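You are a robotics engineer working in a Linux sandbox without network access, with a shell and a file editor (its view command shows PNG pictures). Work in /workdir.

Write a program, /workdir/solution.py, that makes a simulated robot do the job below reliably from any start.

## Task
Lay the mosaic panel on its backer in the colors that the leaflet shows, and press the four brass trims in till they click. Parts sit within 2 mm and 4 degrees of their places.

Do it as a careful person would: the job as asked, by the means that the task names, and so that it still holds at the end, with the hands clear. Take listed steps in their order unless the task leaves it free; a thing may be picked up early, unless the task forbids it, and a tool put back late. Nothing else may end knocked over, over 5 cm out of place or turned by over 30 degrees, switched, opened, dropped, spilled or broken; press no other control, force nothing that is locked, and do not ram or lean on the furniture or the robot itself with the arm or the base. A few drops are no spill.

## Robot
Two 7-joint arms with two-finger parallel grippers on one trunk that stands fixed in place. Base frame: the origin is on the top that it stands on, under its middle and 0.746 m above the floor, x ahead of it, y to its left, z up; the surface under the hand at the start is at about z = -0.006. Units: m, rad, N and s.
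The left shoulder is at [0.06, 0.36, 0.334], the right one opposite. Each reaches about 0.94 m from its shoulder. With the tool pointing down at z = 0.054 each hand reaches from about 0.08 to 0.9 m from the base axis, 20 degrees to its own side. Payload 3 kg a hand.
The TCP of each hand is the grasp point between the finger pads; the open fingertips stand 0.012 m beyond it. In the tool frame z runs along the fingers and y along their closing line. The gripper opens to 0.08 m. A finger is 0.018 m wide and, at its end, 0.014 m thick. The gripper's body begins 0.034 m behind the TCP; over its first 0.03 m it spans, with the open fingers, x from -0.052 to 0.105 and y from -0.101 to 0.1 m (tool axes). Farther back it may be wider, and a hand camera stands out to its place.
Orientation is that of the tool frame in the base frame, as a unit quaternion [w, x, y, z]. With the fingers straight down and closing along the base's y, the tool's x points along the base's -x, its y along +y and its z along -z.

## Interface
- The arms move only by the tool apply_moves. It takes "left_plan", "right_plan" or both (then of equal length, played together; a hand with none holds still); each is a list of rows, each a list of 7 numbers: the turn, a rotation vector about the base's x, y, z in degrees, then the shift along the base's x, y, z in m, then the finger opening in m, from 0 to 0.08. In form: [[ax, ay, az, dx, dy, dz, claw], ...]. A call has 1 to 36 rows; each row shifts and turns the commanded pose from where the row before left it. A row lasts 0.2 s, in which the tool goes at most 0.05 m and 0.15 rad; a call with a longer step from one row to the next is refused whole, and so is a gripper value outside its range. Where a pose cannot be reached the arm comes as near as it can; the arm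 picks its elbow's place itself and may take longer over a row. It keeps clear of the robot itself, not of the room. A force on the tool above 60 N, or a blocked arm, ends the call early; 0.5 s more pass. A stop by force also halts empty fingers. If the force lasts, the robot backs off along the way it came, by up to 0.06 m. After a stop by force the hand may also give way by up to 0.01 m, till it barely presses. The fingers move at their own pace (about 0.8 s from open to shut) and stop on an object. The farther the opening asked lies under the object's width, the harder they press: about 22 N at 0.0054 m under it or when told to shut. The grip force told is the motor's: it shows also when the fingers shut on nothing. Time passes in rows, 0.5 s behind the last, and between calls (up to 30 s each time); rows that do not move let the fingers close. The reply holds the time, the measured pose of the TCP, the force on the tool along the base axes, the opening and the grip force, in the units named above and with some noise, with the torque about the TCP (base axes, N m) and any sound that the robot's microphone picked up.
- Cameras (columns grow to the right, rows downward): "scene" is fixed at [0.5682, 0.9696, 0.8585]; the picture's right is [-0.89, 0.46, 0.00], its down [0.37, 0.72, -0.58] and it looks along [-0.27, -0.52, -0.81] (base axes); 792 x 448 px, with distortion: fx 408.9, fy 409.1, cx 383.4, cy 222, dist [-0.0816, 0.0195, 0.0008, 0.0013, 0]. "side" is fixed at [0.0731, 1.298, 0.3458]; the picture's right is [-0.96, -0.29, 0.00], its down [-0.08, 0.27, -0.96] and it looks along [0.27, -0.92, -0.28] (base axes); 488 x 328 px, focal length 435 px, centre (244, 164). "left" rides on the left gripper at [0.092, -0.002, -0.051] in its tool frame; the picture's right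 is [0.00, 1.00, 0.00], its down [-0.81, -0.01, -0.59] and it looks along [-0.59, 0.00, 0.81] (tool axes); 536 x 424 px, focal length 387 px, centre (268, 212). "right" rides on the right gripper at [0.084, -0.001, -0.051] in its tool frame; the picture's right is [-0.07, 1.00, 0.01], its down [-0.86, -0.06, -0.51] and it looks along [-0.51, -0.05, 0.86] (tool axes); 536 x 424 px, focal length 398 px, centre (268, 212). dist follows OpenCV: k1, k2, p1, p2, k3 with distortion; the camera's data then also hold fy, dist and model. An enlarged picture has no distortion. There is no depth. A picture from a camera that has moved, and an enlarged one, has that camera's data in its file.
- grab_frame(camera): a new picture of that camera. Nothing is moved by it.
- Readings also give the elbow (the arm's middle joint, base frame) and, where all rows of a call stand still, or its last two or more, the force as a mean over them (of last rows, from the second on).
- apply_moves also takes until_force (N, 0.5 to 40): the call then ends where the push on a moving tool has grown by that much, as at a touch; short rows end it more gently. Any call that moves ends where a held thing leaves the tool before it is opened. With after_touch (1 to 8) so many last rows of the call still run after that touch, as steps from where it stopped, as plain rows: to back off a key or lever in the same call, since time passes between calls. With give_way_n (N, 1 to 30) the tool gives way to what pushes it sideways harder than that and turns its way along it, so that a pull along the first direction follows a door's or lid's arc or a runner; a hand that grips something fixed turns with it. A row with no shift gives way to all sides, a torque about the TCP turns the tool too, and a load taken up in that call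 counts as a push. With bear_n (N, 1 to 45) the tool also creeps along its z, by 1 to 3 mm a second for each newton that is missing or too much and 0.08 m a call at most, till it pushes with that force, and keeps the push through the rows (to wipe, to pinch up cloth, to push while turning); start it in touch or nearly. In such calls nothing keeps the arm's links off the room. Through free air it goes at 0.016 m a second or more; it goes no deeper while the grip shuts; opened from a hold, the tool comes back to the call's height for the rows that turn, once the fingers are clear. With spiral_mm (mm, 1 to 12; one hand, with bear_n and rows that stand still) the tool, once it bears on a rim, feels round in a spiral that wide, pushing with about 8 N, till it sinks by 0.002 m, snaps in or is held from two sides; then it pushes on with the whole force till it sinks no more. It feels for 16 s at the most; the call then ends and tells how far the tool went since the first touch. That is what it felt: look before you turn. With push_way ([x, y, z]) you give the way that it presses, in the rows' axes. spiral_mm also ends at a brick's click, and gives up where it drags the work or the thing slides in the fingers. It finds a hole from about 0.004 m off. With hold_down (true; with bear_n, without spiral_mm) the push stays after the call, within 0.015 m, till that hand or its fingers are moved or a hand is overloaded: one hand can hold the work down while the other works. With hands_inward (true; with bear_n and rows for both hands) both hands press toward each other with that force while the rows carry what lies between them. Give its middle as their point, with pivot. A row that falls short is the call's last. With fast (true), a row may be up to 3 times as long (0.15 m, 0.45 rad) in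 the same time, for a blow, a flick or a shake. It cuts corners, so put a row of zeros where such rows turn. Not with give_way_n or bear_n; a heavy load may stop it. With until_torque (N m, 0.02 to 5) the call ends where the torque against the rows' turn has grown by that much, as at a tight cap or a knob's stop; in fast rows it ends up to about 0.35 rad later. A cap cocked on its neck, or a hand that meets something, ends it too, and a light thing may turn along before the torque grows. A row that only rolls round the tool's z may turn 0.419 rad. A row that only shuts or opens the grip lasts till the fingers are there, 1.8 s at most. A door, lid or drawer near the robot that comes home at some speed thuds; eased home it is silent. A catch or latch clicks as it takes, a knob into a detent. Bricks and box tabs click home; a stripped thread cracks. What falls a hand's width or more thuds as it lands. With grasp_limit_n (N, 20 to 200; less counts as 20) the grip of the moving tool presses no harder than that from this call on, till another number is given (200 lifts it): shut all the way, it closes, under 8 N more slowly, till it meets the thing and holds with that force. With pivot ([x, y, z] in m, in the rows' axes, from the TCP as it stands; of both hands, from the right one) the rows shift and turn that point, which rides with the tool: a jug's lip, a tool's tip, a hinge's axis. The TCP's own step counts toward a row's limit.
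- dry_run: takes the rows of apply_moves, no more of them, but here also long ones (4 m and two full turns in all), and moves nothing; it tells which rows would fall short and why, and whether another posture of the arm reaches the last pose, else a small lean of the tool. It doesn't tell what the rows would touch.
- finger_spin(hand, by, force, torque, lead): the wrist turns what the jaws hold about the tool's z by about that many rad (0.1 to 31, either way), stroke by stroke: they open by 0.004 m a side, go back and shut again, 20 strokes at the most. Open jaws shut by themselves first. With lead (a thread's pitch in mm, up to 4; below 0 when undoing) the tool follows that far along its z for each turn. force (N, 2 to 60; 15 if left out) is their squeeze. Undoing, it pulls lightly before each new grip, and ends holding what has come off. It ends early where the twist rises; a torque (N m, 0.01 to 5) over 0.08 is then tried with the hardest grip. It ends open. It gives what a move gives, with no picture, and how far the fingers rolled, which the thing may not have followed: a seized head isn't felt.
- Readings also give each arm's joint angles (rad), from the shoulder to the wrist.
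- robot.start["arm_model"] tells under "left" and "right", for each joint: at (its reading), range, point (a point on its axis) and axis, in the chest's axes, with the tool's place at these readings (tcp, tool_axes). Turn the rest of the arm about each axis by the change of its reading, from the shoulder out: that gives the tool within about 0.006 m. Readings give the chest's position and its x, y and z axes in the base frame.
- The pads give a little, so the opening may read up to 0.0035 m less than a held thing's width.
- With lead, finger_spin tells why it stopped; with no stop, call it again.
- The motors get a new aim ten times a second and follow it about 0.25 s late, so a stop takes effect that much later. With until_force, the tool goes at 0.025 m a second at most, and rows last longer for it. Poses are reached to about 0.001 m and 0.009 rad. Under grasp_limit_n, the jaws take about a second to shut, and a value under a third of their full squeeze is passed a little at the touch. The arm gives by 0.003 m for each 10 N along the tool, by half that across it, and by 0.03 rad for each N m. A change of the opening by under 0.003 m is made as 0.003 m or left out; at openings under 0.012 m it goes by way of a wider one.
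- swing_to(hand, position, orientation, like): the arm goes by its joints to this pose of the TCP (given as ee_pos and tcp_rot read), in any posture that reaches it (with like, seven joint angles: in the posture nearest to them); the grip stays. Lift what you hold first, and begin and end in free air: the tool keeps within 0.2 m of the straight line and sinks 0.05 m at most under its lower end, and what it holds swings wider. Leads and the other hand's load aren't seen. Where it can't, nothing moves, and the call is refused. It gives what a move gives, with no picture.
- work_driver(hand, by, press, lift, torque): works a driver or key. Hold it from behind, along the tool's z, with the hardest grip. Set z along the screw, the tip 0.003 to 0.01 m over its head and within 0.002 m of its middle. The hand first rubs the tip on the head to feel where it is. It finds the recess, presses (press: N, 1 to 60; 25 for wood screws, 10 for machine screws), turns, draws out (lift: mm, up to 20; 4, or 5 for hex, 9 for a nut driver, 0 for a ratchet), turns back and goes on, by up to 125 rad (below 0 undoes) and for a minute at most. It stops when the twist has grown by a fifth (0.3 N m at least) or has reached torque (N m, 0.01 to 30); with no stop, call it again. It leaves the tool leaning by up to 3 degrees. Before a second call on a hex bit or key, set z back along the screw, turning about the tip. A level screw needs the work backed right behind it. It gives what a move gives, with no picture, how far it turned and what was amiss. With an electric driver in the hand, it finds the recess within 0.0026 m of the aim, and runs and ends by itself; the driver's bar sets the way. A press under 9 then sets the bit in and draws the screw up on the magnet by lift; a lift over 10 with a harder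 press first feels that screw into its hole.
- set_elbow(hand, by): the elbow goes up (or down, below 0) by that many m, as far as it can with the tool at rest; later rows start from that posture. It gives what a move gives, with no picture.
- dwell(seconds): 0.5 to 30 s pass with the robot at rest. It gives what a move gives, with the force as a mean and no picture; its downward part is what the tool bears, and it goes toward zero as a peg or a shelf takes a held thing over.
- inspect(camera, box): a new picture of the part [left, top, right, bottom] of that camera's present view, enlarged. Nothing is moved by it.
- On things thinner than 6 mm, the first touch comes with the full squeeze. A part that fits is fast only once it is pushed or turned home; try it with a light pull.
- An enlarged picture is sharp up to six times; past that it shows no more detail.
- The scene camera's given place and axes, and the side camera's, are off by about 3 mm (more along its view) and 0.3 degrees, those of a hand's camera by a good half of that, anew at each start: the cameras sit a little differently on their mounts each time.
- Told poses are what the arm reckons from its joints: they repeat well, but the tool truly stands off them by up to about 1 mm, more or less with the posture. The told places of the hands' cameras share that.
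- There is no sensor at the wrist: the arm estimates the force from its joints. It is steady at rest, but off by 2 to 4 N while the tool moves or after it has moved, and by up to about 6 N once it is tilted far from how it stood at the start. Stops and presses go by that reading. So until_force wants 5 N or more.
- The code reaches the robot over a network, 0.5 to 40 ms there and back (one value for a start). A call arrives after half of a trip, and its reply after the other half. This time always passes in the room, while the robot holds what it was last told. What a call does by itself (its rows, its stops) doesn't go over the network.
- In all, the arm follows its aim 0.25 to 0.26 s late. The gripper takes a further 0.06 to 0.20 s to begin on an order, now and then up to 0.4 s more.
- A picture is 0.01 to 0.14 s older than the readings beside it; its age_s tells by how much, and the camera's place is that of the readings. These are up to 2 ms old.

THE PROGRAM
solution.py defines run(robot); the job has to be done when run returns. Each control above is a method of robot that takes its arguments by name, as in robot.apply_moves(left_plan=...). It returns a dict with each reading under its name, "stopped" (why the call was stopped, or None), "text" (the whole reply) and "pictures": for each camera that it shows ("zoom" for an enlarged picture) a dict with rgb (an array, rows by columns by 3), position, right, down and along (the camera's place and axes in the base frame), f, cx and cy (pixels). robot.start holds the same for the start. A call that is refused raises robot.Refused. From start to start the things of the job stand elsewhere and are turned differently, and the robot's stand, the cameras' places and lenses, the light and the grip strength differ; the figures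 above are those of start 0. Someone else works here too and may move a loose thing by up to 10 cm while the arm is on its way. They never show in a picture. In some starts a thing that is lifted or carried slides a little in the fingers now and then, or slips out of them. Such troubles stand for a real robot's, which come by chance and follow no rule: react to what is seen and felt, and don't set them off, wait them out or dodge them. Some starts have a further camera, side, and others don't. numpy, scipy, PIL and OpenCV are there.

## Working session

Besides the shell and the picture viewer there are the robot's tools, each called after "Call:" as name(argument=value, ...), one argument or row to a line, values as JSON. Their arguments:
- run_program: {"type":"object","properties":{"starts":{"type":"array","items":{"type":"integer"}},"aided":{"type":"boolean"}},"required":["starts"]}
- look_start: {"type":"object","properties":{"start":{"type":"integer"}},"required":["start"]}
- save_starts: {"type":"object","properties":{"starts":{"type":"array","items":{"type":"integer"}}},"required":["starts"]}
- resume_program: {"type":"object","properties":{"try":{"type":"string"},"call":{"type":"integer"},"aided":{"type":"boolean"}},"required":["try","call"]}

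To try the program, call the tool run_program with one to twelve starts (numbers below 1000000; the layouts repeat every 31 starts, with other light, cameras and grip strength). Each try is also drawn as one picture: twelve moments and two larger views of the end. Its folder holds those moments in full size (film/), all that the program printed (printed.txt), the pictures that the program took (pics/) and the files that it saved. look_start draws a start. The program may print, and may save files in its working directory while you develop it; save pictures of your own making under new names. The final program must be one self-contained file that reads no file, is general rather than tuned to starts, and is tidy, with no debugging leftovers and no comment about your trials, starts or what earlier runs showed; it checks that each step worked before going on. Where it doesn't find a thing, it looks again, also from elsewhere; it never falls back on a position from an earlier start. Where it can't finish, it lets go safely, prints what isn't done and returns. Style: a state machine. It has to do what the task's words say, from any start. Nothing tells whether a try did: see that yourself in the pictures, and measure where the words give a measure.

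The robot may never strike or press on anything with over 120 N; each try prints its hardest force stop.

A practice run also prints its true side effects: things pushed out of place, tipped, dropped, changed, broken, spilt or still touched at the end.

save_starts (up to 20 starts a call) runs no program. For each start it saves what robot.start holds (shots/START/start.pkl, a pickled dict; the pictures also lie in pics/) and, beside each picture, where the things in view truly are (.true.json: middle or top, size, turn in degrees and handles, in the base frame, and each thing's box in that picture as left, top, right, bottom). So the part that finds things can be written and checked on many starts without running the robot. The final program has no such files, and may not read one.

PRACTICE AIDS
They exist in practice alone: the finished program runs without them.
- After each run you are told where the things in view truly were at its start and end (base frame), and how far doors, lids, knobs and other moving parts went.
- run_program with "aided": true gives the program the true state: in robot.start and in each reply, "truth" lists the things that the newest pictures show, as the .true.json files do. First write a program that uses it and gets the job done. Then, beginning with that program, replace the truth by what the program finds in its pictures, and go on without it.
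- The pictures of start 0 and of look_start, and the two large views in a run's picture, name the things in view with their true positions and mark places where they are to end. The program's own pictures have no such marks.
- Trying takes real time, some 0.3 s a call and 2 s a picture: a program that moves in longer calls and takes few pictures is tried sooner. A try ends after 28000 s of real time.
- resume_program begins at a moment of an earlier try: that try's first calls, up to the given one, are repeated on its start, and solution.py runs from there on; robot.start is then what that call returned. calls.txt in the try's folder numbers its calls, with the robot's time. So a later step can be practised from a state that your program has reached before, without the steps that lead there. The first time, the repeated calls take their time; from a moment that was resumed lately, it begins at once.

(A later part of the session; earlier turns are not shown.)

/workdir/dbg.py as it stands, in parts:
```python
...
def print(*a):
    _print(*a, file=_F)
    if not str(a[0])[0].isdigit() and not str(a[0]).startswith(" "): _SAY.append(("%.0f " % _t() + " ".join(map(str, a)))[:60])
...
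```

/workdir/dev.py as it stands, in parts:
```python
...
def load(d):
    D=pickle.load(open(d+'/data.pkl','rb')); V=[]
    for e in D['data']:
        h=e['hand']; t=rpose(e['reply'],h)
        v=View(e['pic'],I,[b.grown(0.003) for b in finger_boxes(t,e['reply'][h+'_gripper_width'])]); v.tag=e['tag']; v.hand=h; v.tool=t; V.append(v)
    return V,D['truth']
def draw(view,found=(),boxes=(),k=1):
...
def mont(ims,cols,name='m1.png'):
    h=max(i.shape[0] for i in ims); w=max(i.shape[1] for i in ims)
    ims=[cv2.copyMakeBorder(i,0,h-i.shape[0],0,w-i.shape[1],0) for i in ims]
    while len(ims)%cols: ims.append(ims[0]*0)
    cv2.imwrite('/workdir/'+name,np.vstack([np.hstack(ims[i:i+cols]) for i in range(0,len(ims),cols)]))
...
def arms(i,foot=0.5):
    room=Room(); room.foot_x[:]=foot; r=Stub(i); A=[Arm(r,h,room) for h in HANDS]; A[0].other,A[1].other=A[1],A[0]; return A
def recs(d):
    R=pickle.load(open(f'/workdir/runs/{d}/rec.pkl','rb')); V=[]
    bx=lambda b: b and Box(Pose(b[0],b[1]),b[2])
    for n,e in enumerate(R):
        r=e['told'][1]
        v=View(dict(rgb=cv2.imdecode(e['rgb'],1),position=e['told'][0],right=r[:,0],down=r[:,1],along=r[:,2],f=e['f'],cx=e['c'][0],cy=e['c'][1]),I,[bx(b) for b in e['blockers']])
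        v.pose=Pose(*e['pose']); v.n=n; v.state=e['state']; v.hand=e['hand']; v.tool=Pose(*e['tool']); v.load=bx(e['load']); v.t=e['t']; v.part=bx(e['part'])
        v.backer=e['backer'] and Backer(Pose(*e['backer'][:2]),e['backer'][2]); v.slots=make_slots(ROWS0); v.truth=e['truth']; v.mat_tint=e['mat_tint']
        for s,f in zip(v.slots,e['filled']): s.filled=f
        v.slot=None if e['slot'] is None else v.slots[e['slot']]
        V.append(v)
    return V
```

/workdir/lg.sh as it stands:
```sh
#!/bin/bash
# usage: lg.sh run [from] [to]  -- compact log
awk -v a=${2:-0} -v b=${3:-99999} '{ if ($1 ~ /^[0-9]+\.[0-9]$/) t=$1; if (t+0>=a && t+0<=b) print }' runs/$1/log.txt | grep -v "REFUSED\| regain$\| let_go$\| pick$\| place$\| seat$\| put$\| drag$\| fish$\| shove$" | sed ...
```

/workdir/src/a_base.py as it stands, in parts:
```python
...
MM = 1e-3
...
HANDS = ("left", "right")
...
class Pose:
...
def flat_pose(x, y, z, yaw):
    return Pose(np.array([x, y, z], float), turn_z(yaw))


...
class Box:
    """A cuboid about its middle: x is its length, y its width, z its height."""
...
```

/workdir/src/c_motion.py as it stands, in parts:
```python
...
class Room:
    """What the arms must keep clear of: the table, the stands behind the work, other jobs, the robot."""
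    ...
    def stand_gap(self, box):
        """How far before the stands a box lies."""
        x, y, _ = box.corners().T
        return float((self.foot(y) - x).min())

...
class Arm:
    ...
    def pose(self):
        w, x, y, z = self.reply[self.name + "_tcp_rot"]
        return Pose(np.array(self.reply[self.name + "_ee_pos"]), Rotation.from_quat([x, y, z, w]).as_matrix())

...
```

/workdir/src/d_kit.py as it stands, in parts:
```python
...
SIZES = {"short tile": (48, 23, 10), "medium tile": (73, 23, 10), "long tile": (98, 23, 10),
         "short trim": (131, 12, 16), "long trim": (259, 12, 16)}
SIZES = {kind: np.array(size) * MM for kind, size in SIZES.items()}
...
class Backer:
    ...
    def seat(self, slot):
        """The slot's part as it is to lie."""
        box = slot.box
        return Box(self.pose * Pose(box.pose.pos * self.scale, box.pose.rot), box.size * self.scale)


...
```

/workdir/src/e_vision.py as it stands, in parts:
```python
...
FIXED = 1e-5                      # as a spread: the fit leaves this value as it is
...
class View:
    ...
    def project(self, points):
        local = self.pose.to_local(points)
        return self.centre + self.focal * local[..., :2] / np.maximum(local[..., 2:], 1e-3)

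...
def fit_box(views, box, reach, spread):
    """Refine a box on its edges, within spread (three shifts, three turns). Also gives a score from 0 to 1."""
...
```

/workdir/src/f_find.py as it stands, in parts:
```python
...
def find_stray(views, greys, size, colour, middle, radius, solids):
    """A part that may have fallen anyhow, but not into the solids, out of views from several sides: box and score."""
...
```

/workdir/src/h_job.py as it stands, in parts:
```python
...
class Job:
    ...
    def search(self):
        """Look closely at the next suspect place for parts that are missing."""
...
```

```bash
cd /workdir && for s in 2 3; do echo "== $s"; ./lg.sh 028_start$s | grep "stray\|^[a-z_]*: \|fish\|shove" | awk '!s[$0]++ || /injected/' | cut -c1-100 | head -60; done
```

```text
== 2
place: injected drop
 #39 stray white 48 0.93 ([0.365, 0.335, 0.022]), 'yaw 93 tilt 7 h 10')
 346.4 CHOOSE right fish None short tile [0.365 0.335] [-0.015 -0.09 ] lean 0 cost 1.3 cpu 0.4
 #42 stray white 48 0.74 ([0.35 , 0.244, 0.007]), 'yaw 90 tilt 2 h 10')
place: injected drop
 #49 stray brown 98 0.83 ([0.364, 0.429, 0.02 ]), 'yaw 92 tilt 4 h 10')
 484.5 CHOOSE left fish None long tile [0.364 0.429] [0.006 0.235] lean 0 cost 1.2 cpu 0.4
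 #52 stray brown 98 0.96 ([0.37 , 0.665, 0.005]), 'yaw 90 tilt 2 h 10')
put: injected drop
 #59 stray green 73 0.91 ([0.377, 0.709, 0.006]), 'yaw 92 tilt 4 h 10')
place: injected drop
 #72 stray black 98 0.64 ([0.338, 0.375, 0.021]), 'yaw 89 tilt 2 h 10')
 #88 stray black 98 0.44 ([0.291, 0.491, 0.027]), 'yaw 91 tilt 32 h 23')
 #91 stray black 98 0.65 ([0.338, 0.376, 0.028]), 'yaw 89 tilt 12 h 10')
 #94 stray black 98 0.58 ([0.373, 0.563, 0.026]), 'yaw 0 tilt 18 h 23')
 #97 stray black 98 0.50 ([0.288, 0.573, 0.026]), 'yaw 177 tilt 27 h 23')
 #100 stray black 98 0.33 ([0.32 , 0.792, 0.035]), 'yaw 72 tilt 5 h 23')
 #103 stray black 98 0.57 ([0.253, 0.789, 0.008]), 'yaw 95 tilt 50 h 23')
 #106 stray black 98 0.76 ([0.485, 0.114, 0.021]), 'yaw 91 tilt 24 h 23')
choose: the fallen long tile is out of reach
== 3
put: injected drop
 #30 stray green 104 0.96 ([0.176, 0.708, 0.005]), 'yaw 83 tilt 2 h 11')
pick: the medium tile is not held as it should be
 #39 stray brown 77 0.97 ([0.359, 0.689, 0.005]), 'yaw 80 tilt 2 h 11')
place: injected drop
 #46 stray black 51 0.77 ([0.44 , 0.464, 0.018]), 'yaw 85 tilt 1 h 11')
 332.5 CHOOSE left shove black short tile of step 2 short tile [0.44 0.464] [ 0. -0.] lean 0 cost 0.
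place: injected drop
 #53 stray brown 104 0.87 ([0.404, 0.492, 0.022]), 'yaw 73 tilt 1 h 11')
 408.5 CHOOSE left fish None long tile [0.404 0.492] [0.026 0.238] lean 0 cost 0.5 cpu 0.7
 #56 stray brown 104 0.96 ([0.429, 0.729, 0.005]), 'yaw 86 tilt 1 h 11')
place: injected drop
 #65 stray green 77 0.83 ([0.444, 0.661, 0.012]), 'yaw 88 tilt 10 h 11')
 518.9 CHOOSE left fish None medium tile [0.444 0.661] [-0.134 0.069] lean 0 cost 0.2 cpu 0.4
 #68 stray green 77 0.93 ([0.311, 0.73 , 0.006]), 'yaw 86 tilt 2 h 11')
place: injected drop
 #75 stray white 77 0.85 ([0.387, 0.496, 0.021]), 'yaw 88 tilt 7 h 11')
 613.0 CHOOSE left fish None medium tile [0.387 0.496] [-0.117 0.194] lean 0 cost 0.9 cpu 0.5
 #78 stray white 77 0.96 ([0.272, 0.689, 0.006]), 'yaw 85 tilt 4 h 11')
place: injected drop
 #85 stray brown 51 0.95 ([0.412, 0.669, 0.005]), 'yaw 59 tilt 1 h 11')
place: injected drop
 #92 stray black 104 0.84 ([0.419, 0.475, 0.029]), 'yaw 83 tilt 3 h 11')
 766.2 CHOOSE left fish None long tile [0.419 0.475] [0.011 0.255] lean 0 cost 0.4 cpu 0.4
 #95 stray black 104 0.85 ([0.431, 0.728, 0.005]), 'yaw 85 tilt 4 h 11')
place: injected drop
 #102 stray green 104 0.94 ([0.362, 0.555, 0.02 ]), 'yaw 86 tilt 5 h 11')
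 859.9 CHOOSE left shove green long tile of step 5 long tile [0.362 0.555] [-0. -0.003] lean 0 cost 
place: injected drop
 #112 stray brown 77 0.87 ([0.335, 0.583, 0.021]), 'yaw 87 tilt 5 h 11')
1033.7 CHOOSE left fish None medium tile [0.335 0.583] [0.055 0.086] lean 18 cost 1.6 cpu 0.5
 #115 stray brown 77 0.92 ([0.39 , 0.669, 0.006]), 'yaw 175 tilt 1 h 11')
put: injected drop
 #122 stray green 51 0.96 ([0.429, 0.24 , 0.005]), 'yaw 82 tilt 1 h 11')
place: injected drop
 #131 stray white 104 0.96 ([0.312, 0.416, 0.022]), 'yaw 89 tilt 2 h 11')
1247.1 CHOOSE left fish None long tile [0.312 0.416] [ 0.078 -0.127] lean 0 cost 3.8 cpu 0.4
 #134 stray white 104 0.91 ([0.391, 0.289, 0.006]), 'yaw 175 tilt 1 h 11')
place: injected drop
 #143 stray brass 139 0.96 ([0.379, 0.314, 0.006]), 'yaw 0 tilt 4 h 13')
pick: the short trim is not held as it should be
 #150 stray brass 139 0.96 ([0.363, 0.3 , 0.006]), 'yaw -0 tilt 6 h 13')
pick: the brass short trim is not where it was
 #161 stray brass 139 0.96 ([0.363, 0.3 , 0.006]), 'yaw -0 tilt 6 h 13')
 #172 stray brass 139 0.96 ([0.363, 0.3 , 0.006]), 'yaw -0 tilt 6 h 13')
 #183 stray brass 139 0.97 ([0.363, 0.3 , 0.006]), 'yaw -0 tilt 5 h 13')
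 #194 stray brass 139 0.97 ([0.363, 0.3 , 0.006]), 'yaw -0 tilt 2 h 13')
 #205 stray brass 139 0.96 ([0.363, 0.3 , 0.006]), 'yaw -0 tilt 5 h 13')
 #216 stray brass 139 0.96 ([0.363, 0.3 , 0.005]), 'yaw -0 tilt 6 h 13')
 #227 stray brass 139 0.96 ([0.363, 0.3 , 0.006]), 'yaw -0 tilt 6 h 13')
```

```bash
cd /workdir && for s in 4 5; do echo "== $s"; ./lg.sh 028_start$s | grep "stray\|^[a-z_]*: \|fish\|shove" | awk '!s[$0]++ || /injected/' | cut -c1-100 | head -36; done
```

```text
== 4
place: injected drop
 #29 stray white 94 0.95 ([ 0.426, -0.029, 0.018]), 'yaw 88 tilt 3 h 10')
 246.1 CHOOSE right fish None long tile [ 0.426 -0.029] [-0.196 0.161] lean 0 cost 0.4 cpu 0.7
 #32 stray white 94 0.91 ([0.231, 0.131, 0.005]), 'yaw 89 tilt 2 h 10')
place: injected drop
 #40 stray black 46 0.67 ([ 0.402, -0.106, 0.019]), 'yaw 88 tilt 61 h 22')
 #56 stray black 46 0.65 ([ 0.424, -0.112, 0.017]), 'yaw 88 tilt 2 h 10')
 #59 stray black 46 0.74 ([ 0.423, -0.112, 0.019]), 'yaw 89 tilt 11 h 10')
 500.2 CHOOSE right fish None short tile [ 0.423 -0.112] [-0.073 0.184] lean 18 cost 1.2 cpu 1.3
fish: the short tile was not caught
 #63 stray black 46 0.62 ([ 0.4 , -0.107, 0.024]), 'yaw 87 tilt 44 h 22')
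 #79 stray black 46 0.64 ([ 0.423, -0.112, 0.018]), 'yaw 84 tilt 9 h 10')
 #82 stray black 46 0.76 ([ 0.423, -0.112, 0.019]), 'yaw 89 tilt 10 h 10')
 644.2 CHOOSE right shove None short tile [ 0.423 -0.112] [0. 0.014] lean 0 cost 0.1 cpu 1.3
 #86 stray black 46 0.68 ([ 0.403, -0.108, 0.019]), 'yaw 89 tilt 66 h 22')
 693.0 CHOOSE right fish None short tile [ 0.399 -0.108] [0.031 0.2 ] lean 18 cost 0.8 cpu 1.0
 #90 stray black 46 0.58 ([ 0.403, -0.098, 0.019]), 'yaw 88 tilt 61 h 22')
 #106 stray black 46 0.65 ([ 0.424, -0.105, 0.017]), 'yaw 88 tilt 8 h 10')
 #109 stray black 46 0.70 ([ 0.424, -0.105, 0.018]), 'yaw 90 tilt 10 h 10')
 836.5 CHOOSE right shove black short tile of step 2 short tile [ 0.424 -0.105] [ 0.001 -0.001] lean
pick: the long tile is not held as it should be
 #114 stray brown 94 0.90 ([0.167, 0.176, 0.005]), 'yaw 91 tilt 2 h 10')
place: injected drop
 #121 stray white 46 0.81 ([ 0.396, -0.178, 0.016]), 'yaw 88 tilt 1 h 10')
 994.5 CHOOSE right shove white short tile of step 3 short tile [ 0.396 -0.178] [0. 0.] lean 0 cost 
place: injected drop
 #127 stray green 70 0.96 ([0.41 , 0.09 , 0.004]), 'yaw 36 tilt 1 h 10')
pick: something lies under the fingers
 #134 stray brown 46 0.96 ([ 0.416, -0.289, 0.005]), 'yaw 85 tilt 1 h 10')
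 #139 stray brown 46 0.95 ([ 0.416, -0.289, 0.005]), 'yaw 85 tilt 1 h 10')
put: injected drop
 #152 stray brown 46 0.96 ([ 0.331, -0.307, 0.005]), 'yaw 88 tilt 0 h 10')
 #164 stray black 70 0.82 ([ 0.468, -0.306, 0.004]), 'yaw 103 tilt 3 h 10')
 #169 stray black 70 0.73 ([ 0.468, -0.307, 0.004]), 'yaw 103 tilt 1 h 10')
 #180 stray black 70 0.81 ([ 0.469, -0.307, 0.004]), 'yaw 102 tilt 4 h 10')
pick: the black medium tile is not where it was
== 5
place: injected drop
 #32 stray white 93 0.96 ([0.421, 0.094, 0.017]), 'yaw 83 tilt 4 h 9')
 276.8 CHOOSE left shove white long tile of step 2 long tile [0.421 0.094] [0.002 0. ] lean 0 cost 0
place: injected drop
 #37 stray white 45 0.75 ([ 0.377, -0.059, 0.02 ]), 'yaw 79 tilt 6 h 9')
 336.9 CHOOSE right fish None short tile [ 0.377 -0.059] [ 0.013 -0.09 ] lean 0 cost 0.6 cpu 0.5
 #40 stray white 45 0.86 ([ 0.391, -0.149, 0.006]), 'yaw 84 tilt 3 h 9')
put: injected drop
 #47 stray white 45 0.77 ([ 0.39 , -0.149, 0.006]), 'yaw 83 tilt 1 h 9')
place: injected drop
 #56 stray brown 93 0.73 ([0.374, 0.034, 0.02 ]), 'yaw 93 tilt 0 h 9')
 620.0 CHOOSE right fish None long tile [0.374 0.034] [-0.024 -0.183] lean 0 cost 0.8 cpu 0.9
 #59 stray brown 93 0.93 ([ 0.35 , -0.149, 0.006]), 'yaw 174 tilt 1 h 9')
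place: injected drop
 #66 stray white 69 0.96 ([0.376, 0.126, 0.021]), 'yaw 76 tilt 1 h 9')
 724.9 CHOOSE left fish None medium tile [0.376 0.126] [0.014 0.104] lean 0 cost 0.4 cpu 0.5
 #69 stray white 69 0.97 ([0.39 , 0.231, 0.005]), 'yaw 83 tilt 4 h 9')
place: injected drop
 #76 stray white 69 0.95 ([0.395, 0.189, 0.019]), 'yaw 51 tilt 13 h 22')
 816.0 CHOOSE right fish None medium tile [0.395 0.189] [-0.045 0.042] lean 0 cost 0.8 cpu 0.5
 #79 stray white 69 0.74 ([0.351, 0.231, 0.012]), 'yaw 83 tilt 6 h 22')
pick: the medium tile is not held as it should be
 #84 stray white 69 0.72 ([0.35 , 0.231, 0.011]), 'yaw 83 tilt 8 h 22')
 #110 stray white 69 0.34 ([0.425, 0.089, 0.031]), 'yaw 84 tilt 12 h 9')
 #113 stray white 69 0.35 ([ 0.381, -0.041, 0.026]), 'yaw 71 tilt 2 h 9')
 #116 stray white 69 0.89 ([0.352, 0.231, 0.011]), 'yaw 83 tilt 4 h 22')
 #121 stray white 69 0.71 ([0.353, 0.23 , 0.009]), 'yaw 83 tilt 7 h 22')
 #137 stray white 69 0.40 ([0.423, 0.121, 0.028]), 'yaw 130 tilt 5 h 9')
 #140 stray white 69 0.00 None
 #143 stray white 69 0.92 ([0.352, 0.231, 0.011]), 'yaw 83 tilt 4 h 22')
 #148 stray white 69 0.72 ([0.351, 0.231, 0.011]), 'yaw 83 tilt 6 h 22')
 #164 stray white 69 0.38 ([0.425, 0.089, 0.03 ]), 'yaw 83 tilt 11 h 9')
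 #167 stray white 69 0.36 ([ 0.382, -0.039, 0.025]), 'yaw 74 tilt 9 h 9')
 #170 stray white 69 0.92 ([0.351, 0.231, 0.011]), 'yaw 83 tilt 4 h 22')
 #175 stray white 69 0.70 ([0.354, 0.229, 0.009]), 'yaw 83 tilt 5 h 22')
 #191 stray brass 124 0.44 ([0.235, 0.103, 0.017]), 'yaw 86 tilt 11 h 11')
```

```bash
cd /workdir; ./lg.sh 028_start4 | grep -B4 "something lies" | cut -c1-150 | head -44; ./lg.sh 028_start4 | grep -A1 "CHOOSE.*pick\|box" | grep "CHOOSE\|touch" | cut -c1-110 | head -40
```

```text
 touch 21.0 over table, 3.8 over lowest
1140.7 CHOOSE right pick brown short tile of step 4 short tile [ 0.416 -0.288] [-0.038 0.283] lean 0 cost 0.5 cpu 0.3
 #130 box 0.94 d [0.9 1.5 0. ] [-0. -0. -0.4]
 touch 9.3 over table, 15.3 over lowest
pick: something lies under the fingers
--
 true [ 0.234 -0.33 0.004] -100.0 0
1185.6 CHOOSE right pick brown short tile of step 4 short tile [ 0.416 -0.289] [-0.038 0.283] lean 0 cost 0.5 cpu 0.3
 #135 box 0.95 d [ 2.1 -0.4 0. ] [ 0. -0. -0.4]
 touch 9.4 over table, 15.4 over lowest
pick: something lies under the fingers
--
 touch 21.0 over table, 3.8 over lowest
1452.3 CHOOSE right pick None medium tile [ 0.467 -0.306] [-0.137 0.018] lean 0 cost 1.2 cpu 0.8
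 #160 box 0.74 d [2.1 0.8 0. ] [-0. 0. 0.3]
 touch 9.4 over table, 15.4 over lowest
pick: something lies under the fingers
--
 true [ 0.469 -0.307 0.004] -78.0 0
1506.0 CHOOSE right pick None medium tile [ 0.468 -0.306] [-0.138 0.019] lean 0 cost 1.3 cpu 0.8
 #165 box 0.84 d [ 1.8 -0.5 -0. ] [-0. 0. 0.4]
 touch 9.3 over table, 15.3 over lowest
pick: something lies under the fingers
--
 parts 9 of 9, cpu 8.3
1600.0 CHOOSE right pick None medium tile [ 0.467 -0.306] [-0.137 0.018] lean 0 cost 1.4 cpu 0.8
 #176 box 0.73 d [1.9 0.9 0. ] [-0. 0. -0.1]
 touch 9.2 over table, 15.2 over lowest
pick: something lies under the fingers
--
 parts 9 of 9, cpu 7.5
1761.7 CHOOSE right pick None medium tile [ 0.467 -0.307] [-0.137 0.019] lean 0 cost 1.4 cpu 0.8
 #198 box 0.71 d [ 2. 0.4 -0. ] [ 0. 0. -0.3]
 touch 9.2 over table, 15.2 over lowest
pick: something lies under the fingers
--
 parts 9 of 9, cpu 6.8
1851.2 CHOOSE right pick None medium tile [ 0.468 -0.308] [-0.138 0.02 ] lean 0 cost 1.4 cpu 0.8
 #209 box 0.68 d [1.9 0.6 0. ] [-0. 0. -0.2]
 touch 9.4 over table, 15.4 over lowest
pick: something lies under the fingers
--
 parts 9 of 9, cpu 7.7
1922.9 CHOOSE right pick None medium tile [ 0.47 -0.309] [-0.14 0.021] lean 0 cost 1.4 cpu 0.8
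 138.6 CHOOSE right pick brown medium tile of step 2 medium tile [0.231 0.149] [ 0.19 -0.323] lean 0 cost 1.0 
 touch -0.2 over table, 5.8 over lowest
 176.6 CHOOSE right pick None long tile [0.383 0.115] [0.007 0.057] lean 0 cost 0.2 cpu 2.3
 touch -0.2 over table, 5.8 over lowest
 196.5 CHOOSE right pick white long tile of step 2 long tile [0.339 0.137] [ 0.088 -0.175] lean 0 cost 0.2 cpu
 touch -0.0 over table, 6.0 over lowest
 280.6 CHOOSE right pick white long tile of step 2 long tile [0.231 0.131] [ 0.195 -0.169] lean 0 cost 0.4 cpu
 touch 0.1 over table, 6.1 over lowest
 310.7 CHOOSE right pick None short tile [0.451 0.118] [-0.121 0.095] lean 0 cost 0.5 cpu 0.7
 touch 0.2 over table, 6.2 over lowest
 333.4 CHOOSE right pick black short tile of step 2 short tile [0.33 0.212] [ 0.095 -0.324] lean 0 cost 0.7 cp
 touch 0.1 over table, 6.1 over lowest
 850.1 CHOOSE right pick brown long tile of step 3 long tile [0.167 0.176] [ 0.232 -0.281] lean 0 cost 0.6 cpu
 touch -0.1 over table, 5.9 over lowest
 902.8 CHOOSE right pick brown long tile of step 3 long tile [0.167 0.176] [ 0.232 -0.28 ] lean 0 cost 0.5 cpu
 touch -0.1 over table, 5.9 over lowest
 933.7 CHOOSE left pick white short tile of step 3 short tile [ 0.283 -0.302] [0.115 0.124] lean 0 cost 0.7 cp
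 touch -0.5 over table, 5.5 over lowest
1007.9 CHOOSE left pick None medium tile [0.459 0.317] [-0.129 -0.084] lean 0 cost 1.1 cpu 0.8
 touch -0.5 over table, 5.5 over lowest
1038.1 CHOOSE right pick green medium tile of step 3 medium tile [0.33 0.232] [ 0.073 -0.251] lean 0 cost 0.9 
 touch -0.0 over table, 6.0 over lowest
1095.9 CHOOSE right pick green medium tile of step 3 medium tile [0.41 0.09] [-0.008 -0.108] lean 0 cost 1.0 c
 touch -0.1 over table, 5.9 over lowest
1140.7 CHOOSE right pick brown short tile of step 4 short tile [ 0.416 -0.288] [-0.038 0.283] lean 0 cost 0.5 
 touch 9.3 over table, 15.3 over lowest
1185.6 CHOOSE right pick brown short tile of step 4 short tile [ 0.416 -0.289] [-0.038 0.283] lean 0 cost 0.5 
 touch 9.4 over table, 15.4 over lowest
1266.7 CHOOSE left pick white medium tile of step 4 medium tile [0.383 0.299] [-0.008 -0.367] lean 0 cost 1.0 
 touch -0.5 over table, 5.5 over lowest
1295.2 CHOOSE left pick None short tile [ 0.416 -0.289] [-0.086 -0.019] lean 0 cost 0.4 cpu 0.9
 touch -0.5 over table, 5.5 over lowest
1330.1 CHOOSE left pick brown short tile of step 4 short tile [ 0.331 -0.307] [0.047 0.302] lean 0 cost 1.0 cp
 touch -0.4 over table, 5.6 over lowest
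1360.7 CHOOSE right pick None long tile [0.227 0.258] [-0.017 -0.046] lean 20 cost 0.8 cpu 1.9
 touch 2.8 over table, 8.8 over lowest
1392.7 CHOOSE right pick black long tile of step 4 long tile [0.21 0.212] [ 0.162 -0.366] lean 0 cost 1.1 cpu 
 touch -0.0 over table, 6.0 over lowest
1423.6 CHOOSE right pick green long tile of step 5 long tile [0.286 0.141] [ 0.065 -0.17 ] lean 0 cost 0.4 cpu
 touch 0.1 over table, 6.1 over lowest
```

```bash
cd /workdir && cat > t40.py <<'E'
from dev import *
S=pickle.load(open('runs/028_start4/sw.pkl','rb'))
A=arms(4)
for e in S:
    if 1140<e['t']<1156 or 1452<e['t']<1470:
        a=A[HANDS.index(e['hand'])]
        import re
        m=re.search(e['hand']+r'_ee_pos: (\[.*?\])',e.get('text',''))
        w=re.search(e['hand']+r'_gripper_width: (\S+)',e.get('text',''))
        print(round(e['t']),e['hand'],np.round(e['position'],4),m and m.group(1),w and w.group(1),np.round(e['like'],2),'dq',np.round(e['q1']-e['like'],2) if 'q1' in e else None)
V=recs('028_start4')
ims=[]
for n in (130,160):
    v=V[n]
    T=[t for t in v.truth if np.linalg.norm(np.array(t['centre'])-v.part.pose.pos)<0.02]
    print(T[0]['centre'],T[0]['yaw'],v.part.pose.pos, v.tool.pos)
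    tb=Box(flat_pose(*T[0]['centre'],np.radians(T[0]['yaw'])),v.part.size)
    ims.append(draw(v,boxes=[tb]))
mont(ims,2)
E
python t40.py; grep -A2 " gauge" runs/028_start4/log.txt
```

```text
1142 right [ 0.3767 -0.0451  0.1037] [0.3767, -0.0445, 0.1038] 0.0279 [ 0.38  0.18  0.38  2.57 -0.17  0.41 -0.91] dq [-0.03  0.    0.02  0.   -0.01 -0.01  0.01]
1144 right [ 0.4077 -0.2741  0.0672] [0.4072, -0.2741, 0.0673] 0.0279 [ 0.24  0.12  0.    2.84 -0.    0.18 -1.23] dq [-0.03 -0.    0.03  0.   -0.04 -0.    0.03]
1146 right [ 0.416  -0.289   0.0261] [0.4159, -0.2889, 0.0266] 0.0279 [ 0.2   0.3  -0.    2.79 -0.    0.06 -1.28] dq [-0.01 -0.    0.    0.   -0.06 -0.    0.05]
1152 right [ 0.3524 -0.0911  0.2742] [0.352, -0.0909, 0.2748] 0.0351 [ 0.98 -0.34 -0.08  2.6  -0.55  1.01 -1.12] dq [-0.03 -0.    0.03 -0.    0.01 -0.   -0.01]
1455 right [ 0.3542 -0.1351  0.0818] [0.3547, -0.1355, 0.0817] 0.0762 [ 0.22  0.1   0.39  2.81 -0.15  0.25 -0.23] dq [-0.01 -0.    0.    0.   -0.02 -0.01  0.01]
1456 right [ 0.4657 -0.2963  0.0868] [0.4658, -0.2961, 0.0873] 0.0762 [ 0.16  0.15  0.    2.69 -0.    0.31 -0.07] dq [-0.01 -0.    0.01  0.   -0.    0.    0.  ]
1459 right [ 0.4651 -0.2949  0.0261] [0.4647, -0.2952, 0.0256] 0.0762 [ 0.37  0.36 -0.14  2.64  0.33  0.15 -0.31] dq [-0.02 -0.    0.01  0.   -0.03 -0.    0.02]
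1467 right [ 0.4144 -0.2778  0.1211] [0.4143, -0.2781, 0.1211] 0.0801 [ 0.5  -0.08 -0.28  2.84 -0.06  0.38 -0.14] dq [-0.   -0.    0.    0.    0.01 -0.   -0.01]
1469 right [ 0.3591 -0.0762  0.2742] [0.3591, -0.0764, 0.2745] 0.0801 [ 0.96 -0.14 -0.08  2.35 -0.29  1.28 -0.55] dq [-0.03 -0.    0.03  0.    0.    0.    0.  ]
[0.416, -0.289, -0.003] -95.0 [ 0.4156 -0.288  -0.0021] [ 0.4071 -0.2741  0.0672]
[0.468, -0.306, -0.003] -77.0 [ 0.4669 -0.306  -0.0021] [ 0.4658 -0.296   0.0873]
  42.3 gauge
    touch 8.1 over table, 10.2 over lowest
    backer [ 0.3719 -0.0978 -0.0069] -92.14 deg scale 0.9618 [array([ 0.3,  1.2, -0. ]), array([-3.1,  1.1, -1.9])]
```

View /workdir/m1.png

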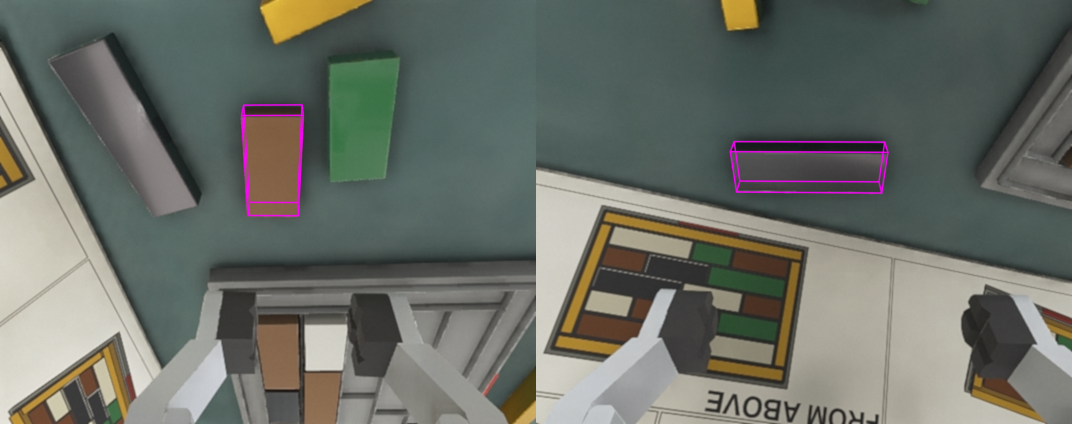

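```bash
cd /workdir && cat > t41.py <<'E'
from dev import *
ims=[]
for d,n in (('028_start0',33),('028_start2',72),('028_start4',40),('028_start1',61)):
    V=recs(d); R=pickle.load(open(f'runs/{d}/rec.pkl','rb')); a=R[n]['asks'][0]
    T=min((t for t in V[n].truth if a['colour'] in t['name'] and abs(max(t['size'])-a['size'][0])<0.008),key=lambda t:np.linalg.norm(np.array(t['centre'])-a['middle']))
    print(d,T['centre'],T['yaw'],T['tilt'])
    for k in a['views']:
        v=V[k]; im=draw(v,k=2); c=(v.project(np.array(T['centre']))*2).astype(int)
        im=cv2.copyMakeBorder(im,200,200,200,200,0); ims.append(im[c[1]+60:c[1]+340,c[0]+20:c[0]+380])
mont(ims,3)
E
python t41.py; sed -n 1,200p src/b_kin.py | head -60
```

```text
# --------------------------------------------------------------------------
# The arms
# --------------------------------------------------------------------------

TIP = 0.012                       # the fingertips stand this far beyond the TCP
FINGER_WIDE, FINGER_THICK = 0.018, 0.014
FULL_OPEN = 0.08
FINGER_TIPS = CORNERS * [FINGER_WIDE, FULL_OPEN + 2 * FINGER_THICK, 2 * TIP]

# The hand as balls (x, y, z, radius) in the tool frame: body, camera, side box, wrist, fingertips.
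HAND_BALLS = np.array(
    [[x, y, z, 0.006] for x in (-0.024, 0.024) for y in np.linspace(-0.097, 0.097, 7) for z in (-0.04, -0.1, -0.15)]
    + [[0.098, 0, -0.063, 0.024], [0.06, 0, -0.08, 0.015], [-0.038, 0, -0.06, 0.024]]
    + [[0, 0, z, 0.052] for z in (-0.15, -0.2, -0.245)] + [[0, y, TIP, 0] for y in (-0.028, 0.028)])


def finger_boxes(tool, opening):
    """The pads and the shanks of both fingers."""
    parts = (((FINGER_THICK / 2, 0.003), (FINGER_WIDE, FINGER_THICK, 0.018)),
             ((0.017, -0.02), (0.022, 0.022, 0.03)))
    return [Box(tool * Pose(np.array([0, side * (opening / 2 + y), z]), np.eye(3)), np.array(size))
            for (y, z), size in parts for side in (-1, 1)]


class ArmModel:
    """Kinematics and bulk of one arm; all methods work on batches of joint angles."""

    def __init__(self, model, chest):
        self.reference = np.array(model["at"])
        self.low, self.high = np.array(model["range"]).T
        self.points = chest.to_world(model["point"])
        axes = np.array(model["axis"]) @ chest.rot.T
        self.axes = axes / np.linalg.norm(axes, axis=1, keepdims=True)
        tool_rot = Rotation.from_matrix(np.array(model["tool_axes"]).T).as_matrix()
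        self.tool = chest * Pose(np.array(model["tcp"]), tool_rot)
        self.shoulder = self.points[0]
        self.sense = np.sign(self.axes[0, 2])
        self.cross = np.cross(np.eye(3), self.axes[:, None, :])

    def forward(self, q):
        """Joint points, joint axes, tool position and tool rotation."""
        q = np.atleast_2d(q) - self.reference
        rot, shift = np.tile(np.eye(3), (len(q), 1, 1)), np.zeros((len(q), 3))
        points, axes = [], []
        for j, k in enumerate(self.cross):
            points.append(rot @ self.points[j] + shift)
            axes.append(rot @ self.axes[j])
            angle = q[:, j, None, None]
            rot = rot @ (np.eye(3) + np.sin(angle) * k + (1 - np.cos(angle)) * (k @ k))
            shift = points[-1] - rot @ self.points[j]
        return np.stack(points, 1), np.stack(axes, 1), rot @ self.tool.pos + shift, rot @ self.tool.rot

    def pose_at(self, q):
        _, _, pos, rot = self.forward(q)
        return Pose(pos[0], rot[0])

    def solve(self, pos, rot, q, rounds=25, margin=0.04):
        """Joint angles near q that put the tool at pos and rot, and whether they do."""
        q = np.array(np.atleast_2d(q), float)
        for _ in range(rounds):bash:  5911 Killed                     python t41.py
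```

View /workdir/m1.png

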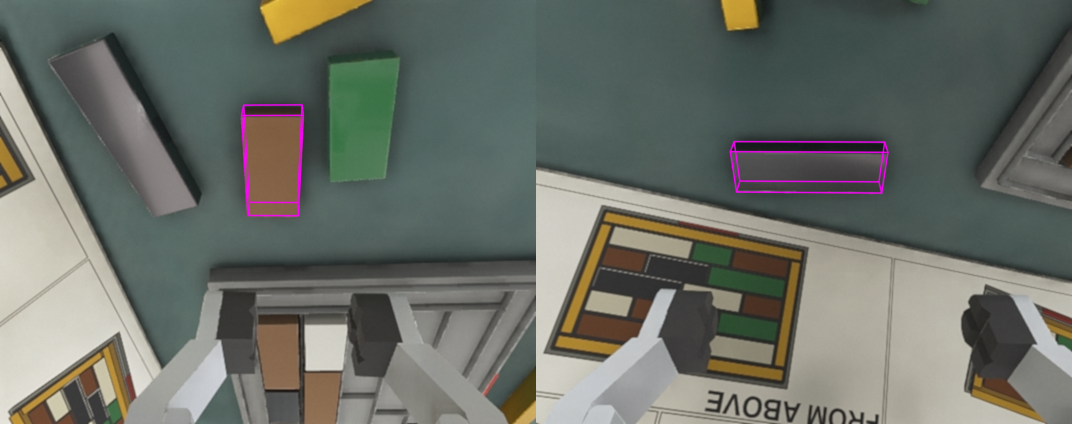

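```bash
cd /workdir && python - <<'E'
s=open('dev.py').read()
s=s.replace("def recs(d):\n    R=pickle.load(open(f'/workdir/runs/{d}/rec.pkl','rb')); V=[]","def rawrec(d): return pickle.load(open(f'/workdir/runs/{d}/rec.pkl','rb'))\nbx=lambda b: b and Box(Pose(b[0],b[1]),b[2])\ndef recs(d,only=None):\n    R=rawrec(d) if isinstance(d,str) else d; V=[]")
s=s.replace("    for n,e in enumerate(R):\n","    for n in only or range(len(R)):\n        e=R[n]\n")
open('dev.py','w').write(s)
E
cat > t41.py <<'E'
from dev import *
ims=[]
for d,n in (('028_start0',33),('028_start2',72),('028_start4',40),('028_start1',61)):
    R=rawrec(d); a=R[n]['asks'][0]; V=recs(R,a['views'])
    T=min((t for t in V[-1].truth if a['colour'] in t['name'] and abs(max(t['size'])-a['size'][0])<0.008),key=lambda t:np.linalg.norm(np.array(t['centre'])-a['middle']))
    print(d,T['centre'],T['yaw'],T['tilt'])
    for v in V:
        im=draw(v,k=2); c=(v.project(np.array(T['centre']))*2).astype(int)
        im=cv2.copyMakeBorder(im,200,200,200,200,0); ims.append(im[c[1]+80:c[1]+320,c[0]+20:c[0]+380])
mont(ims,3)
E
python t41.py
```

```text
028_start0 [0.409, 0.327, 0.014] -101.0 0
028_start2 [0.338, 0.371, 0.007] -89.0 0
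028_start4 [0.425, -0.112, 0.009] -93.0 0
028_start1 [0.352, -0.044, 0.013] -93.0 3
```

View /workdir/m1.png

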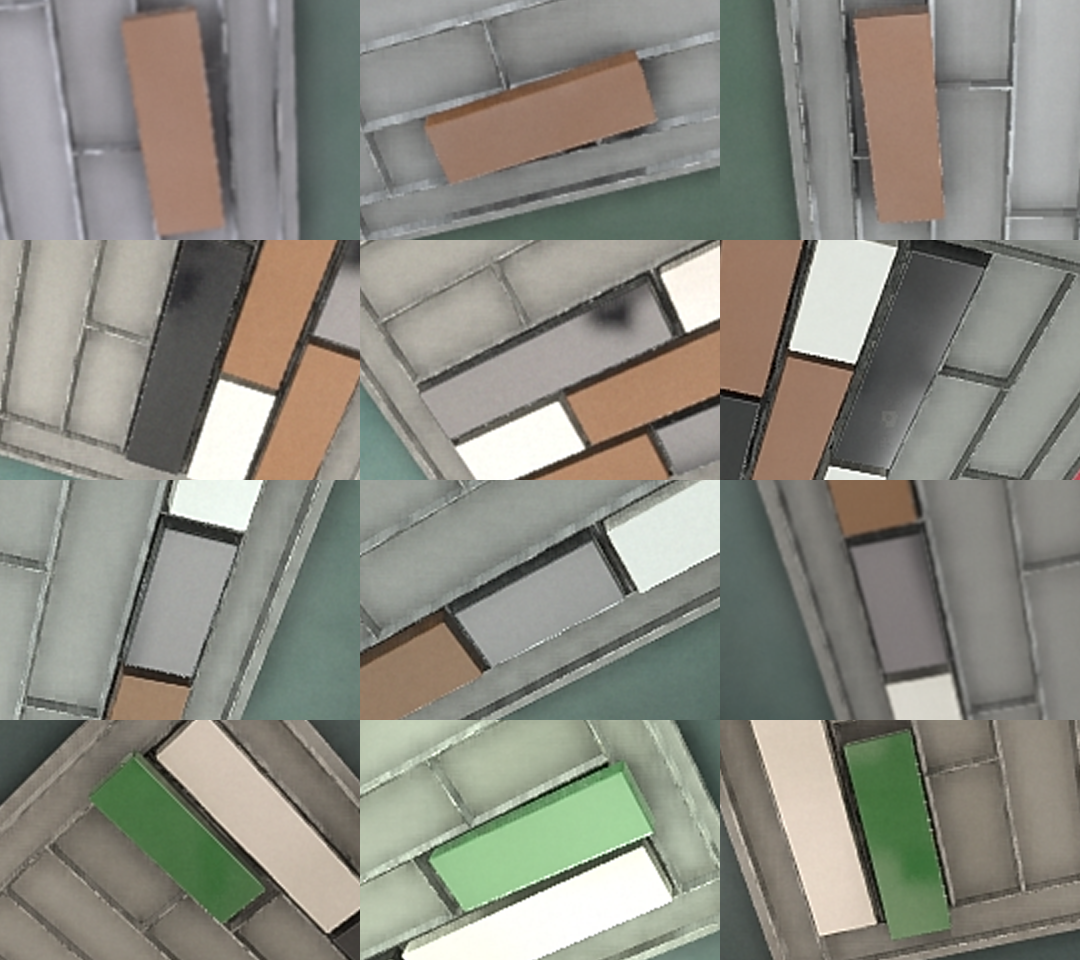

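```bash
cd /workdir && cat > t42.py <<'E'
from dev import *
import multiprocessing as mp
cv2.setNumThreads(1)
def cases(d):
    R=rawrec(d); seen=Counter(); L=pickle.load(open(f'runs/{d}/lay.pkl','rb'))
    for n,e in enumerate(R):
        for a in e['asks']:
            sol=[bx(b) for b in a['solids']]
            T=[t for t in e['truth'] if a['colour'] in t['name'] and abs(max(t['size'])-a['size'][0])<0.008 and np.abs(np.array(t['centre'])-a['middle'])[:2].max()<0.11
               and not any(np.linalg.norm(s.pose.pos-t['centre'])<0.006 and abs(s.size[0]-a['size'][0])<0.008 for s in sol)]
            key=(a['colour'],round(a['size'][0],2),*np.round(a['middle']/0.04),tuple(np.round(np.array(T[0]['centre'])/0.01)) if T else None)
            seen[key]+=1
            if seen[key]<2: yield R,n,a,sol,T[0] if T else None,L
def one(d):
    out=[]
    for R,n,a,sol,T,L in cases(d):
        V=recs(R,a['views']); t=time.process_time(); room=Room(); room.foot_y,room.foot_x=L['foot']
        b,s=call(V,a,sol,room)
        err=b and T and np.linalg.norm(b.pose.pos-T['centre'])/MM
        out.append((d[-6:],n,a['colour'],round(a['size'][0]/MM),bool(T),round(s,2),err and round(float(err),1),b and round(np.degrees(b.pose.tilt)),T and T['tilt'],b and round(b.size[2]/MM),round(time.process_time()-t)))
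    return out
def call(V,a,sol,room):
    if find_stray.__code__.co_argcount==7: return find_stray(V,a['greys'],a['size'],a['colour'],a['middle'],a['radius'],sol)
    v=V[-1]; seats=[v.backer.seat(s) for s in v.slots if not s.filled and abs(SIZES[s.kind][0]*v.backer.scale-a['size'][0])<0.004]
    return find_stray(V,a['greys'],a['size'],a['colour'],a['middle'],a['radius'],seats,lambda box,slack: room.stand_gap(box)>-0.015 and can_rest(box,sol,a['middle'][2],slack))
if __name__=='__main__':
    D=[d.split('/')[-1] for p in sys.argv[1:] for d in sorted(glob.glob(f'runs/{p}*'))]
    O=sum(mp.Pool(2).map(one,D,1),[]); pickle.dump(O,open('o42.pkl','wb'))
    P=[o for o in O if o[4]]; N=[o for o in O if not o[4] and o[2]!='brass']
    print('pos',sorted(o[5] for o in P)); print('err',sorted(o[6] or 99 for o in P)); print('neg',sorted(o[5] for o in N)); print('brass',sorted(o[5] for o in O if o[2]=='brass')); print('cpu',np.mean([o[-1] for o in O]))
    for o in P:
        if o[5]<0.75 or (o[6] or 99)>2.5: print(*o)
    for o in N:
        if o[5]>0.55: print('N',*o)
E
export OMP_NUM_THREADS=1 OPENBLAS_NUM_THREADS=1; time python t42.py 028 | head -8 | cut -c1-700
```

```text
pos [0.5, 0.58, 0.64, 0.65, 0.65, 0.65, 0.67, 0.68, 0.68, 0.7, 0.73, 0.74, 0.74, 0.74, 0.74, 0.74, 0.74, 0.75, 0.77, 0.77, 0.78, 0.81, 0.82, 0.83, 0.83, 0.84, 0.85, 0.85, 0.86, 0.86, 0.87, 0.87, 0.88, 0.89, 0.9, 0.9, 0.91, 0.91, 0.91, 0.91, 0.92, 0.92, 0.92, 0.92, 0.93, 0.93, 0.93, 0.93, 0.93, 0.94, 0.94, 0.94, 0.95, 0.95, 0.95, 0.95, 0.95, 0.96, 0.96, 0.96, 0.96, 0.96, 0.96, 0.96, 0.96, 0.96, 0.96, 0.96, 0.96, 0.96, 0.97, 0.97]
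err [0.1, 0.3, 0.3, 0.3, 0.4, 0.4, 0.4, 0.4, 0.5, 0.5, 0.5, 0.6, 0.6, 0.6, 0.6, 0.6, 0.6, 0.7, 0.7, 0.7, 0.7, 0.7, 0.7, 0.7, 0.8, 0.8, 0.9, 0.9, 0.9, 0.9, 0.9, 0.9, 1.0, 1.0, 1.0, 1.0, 1.1, 1.1, 1.1, 1.1, 1.1, 1.1, 1.2, 1.2, 1.3, 1.3, 1.3, 1.3, 1.4, 1.4, 1.6, 1.6, 1.6, 1.7, 1.7, 1.7, 1.8, 1.8, 1.9, 1.9, 2.0, 2.1, 2.2, 2.3, 2.4, 2.8, 3.6, 5.9, 12.8, 22.7, 23.3, 23.5]
neg [0, 0, 0, 0.33, 0.33, 0.34, 0.35, 0.38, 0.42, 0.44, 0.44, 0.44, 0.5, 0.52, 0.57, 0.58, 0.7, 0.72, 0.76, 0.96]
brass [0, 0.44, 0.95, 0.96, 0.96, 0.96, 0.96]
cpu 2.0202020202020203
start0 33 brown 67 True 0.68 2.3 2 0 9 2
start0 52 brown 67 True 0.5 2.8 3 0 9 2
start1 43 brown 72 True 0.74 0.5 0 180 10 2
real	1m52.488s
user	3m26.112s
sys	0m0.486s
```

```bash
cd /workdir && cat > t43.py <<'E'
from t42 import *
O=pickle.load(open('o42.pkl','rb'))
bad={(o[0],o[1]):o for o in O if o[4] and (o[5]<0.76 or (o[6] or 99)>2.5)}
for d in sorted({k[0] for k in bad}):
    for R,n,a,sol,T,L in cases('028_'+d):
        if (d,n) in bad and T:
            V=recs(R,a['views']); o=bad[d,n]
            sz=a['size'] if abs(T['tilt']-90)>20 else a['size'][[0,2,1]]
            tb=Box(flat_pose(*T['centre'],np.radians(T['yaw'])),sz)
            j=fit_box(V,tb,3*MM,(5 * MM, 5 * MM, 6 * MM, 0.3, 0.01 / sz[0], 0.1))
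            each=[fit_box([v],tb,2.5*MM,(3*MM,3*MM,FIXED,FIXED,FIXED,0.02)) for v in V]
            print(*o[:4],*o[5:10],'|',''.join(v.hand[0] for v in V),'joint %.2f'%j[1],' '.join('%.2f(%.1f,%.1f)'%(s,*((b.pose.pos-tb.pose.pos)/MM)[:2]) for b,s in each))
E
export OMP_NUM_THREADS=1 OPENBLAS_NUM_THREADS=1; python t43.py
```

```text
start0 33 brown 67 0.68 2.3 2 0 9 | rll joint 0.68 0.94(-1.9,-0.9) 0.96(-0.4,0.4) 0.88(-0.6,-0.0)
start0 52 brown 67 0.5 2.8 3 0 9 | rlr joint 0.52 0.43(-1.9,-1.2) 0.96(-0.7,0.4) 0.39(-1.4,1.5)
start1 43 brown 72 0.74 0.5 0 180 10 | rlr joint 0.89 0.94(0.2,0.9) 0.96(0.1,0.4) 0.35(0.1,0.3)
start1 147 green 97 0.74 1.3 9 90 23 | llr joint 0.73 0.66(-0.5,0.5) 0.97(-0.3,0.4) 0.65(-0.3,0.2)
start2 42 white 48 0.74 2.0 2 0 10 | rlr joint 0.74 0.97(-0.7,1.0) 0.97(0.6,-0.5) 0.96(-0.2,1.3)
start2 72 black 98 0.64 5.9 2 0 10 | llr joint 0.62 0.40(-0.8,0.4) 0.63(0.8,1.0) 0.79(-0.2,2.1)
start2 91 black 98 0.65 12.8 12 0 10 | llr joint 0.63 0.64(-0.1,0.3) 0.56(-0.7,0.6) 0.36(-0.2,1.6)
start4 40 black 46 0.67 23.5 61 0 22 | llr joint 0.87 0.87(-0.7,0.0) 0.96(-0.5,-0.3) 0.86(-0.6,0.2)
start4 56 black 46 0.65 1.8 2 0 10 | rlr joint 0.70 0.46(0.2,-0.8) 0.81(-0.6,-0.7) 0.88(-0.0,0.4)
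start4 59 black 46 0.74 3.6 11 0 10 | rrr joint 0.80 0.87(-0.4,-0.8) 0.79(-0.3,-0.1) 0.65(-0.3,0.9)
start4 86 black 46 0.68 22.7 66 0 22 | llr joint 0.92 0.94(-0.1,-0.1) 0.89(-0.2,-0.4) 0.78(-0.2,-0.0)
start4 90 black 46 0.58 23.3 61 0 22 | rrr joint 0.86 0.95(-0.2,-0.4) 0.33(0.5,-0.4) 0.94(-0.3,0.0)
start4 106 black 46 0.65 1.9 8 0 10 | rlr joint 0.70 0.36(0.7,-1.2) 0.88(-0.2,-0.3) 0.80(0.4,0.5)
start4 109 black 46 0.7 2.4 10 0 10 | rrr joint 0.78 0.84(0.2,-0.4) 0.77(0.2,-0.4) 0.60(0.1,0.3)
start5 37 white 45 0.75 1.7 6 6 9 | llr joint 0.75 0.89(-0.6,0.4) 0.94(-0.4,0.8) 0.48(0.2,0.5)
start5 56 brown 93 0.73 1.1 0 0 9 | rlr joint 0.73 0.93(0.2,1.1) 0.96(0.1,0.6) 0.31(-0.2,1.7)
start5 79 white 69 0.74 1.7 6 90 22 | llr joint 0.72 0.80(0.0,-0.3) 0.97(0.1,-0.1) 0.84(1.4,1.1)
start5 347 white 69 0.74 2.2 12 90 22 | llr joint 0.67 0.79(-0.6,0.7) 0.97(-0.5,0.5) 0.92(0.4,1.6)
```

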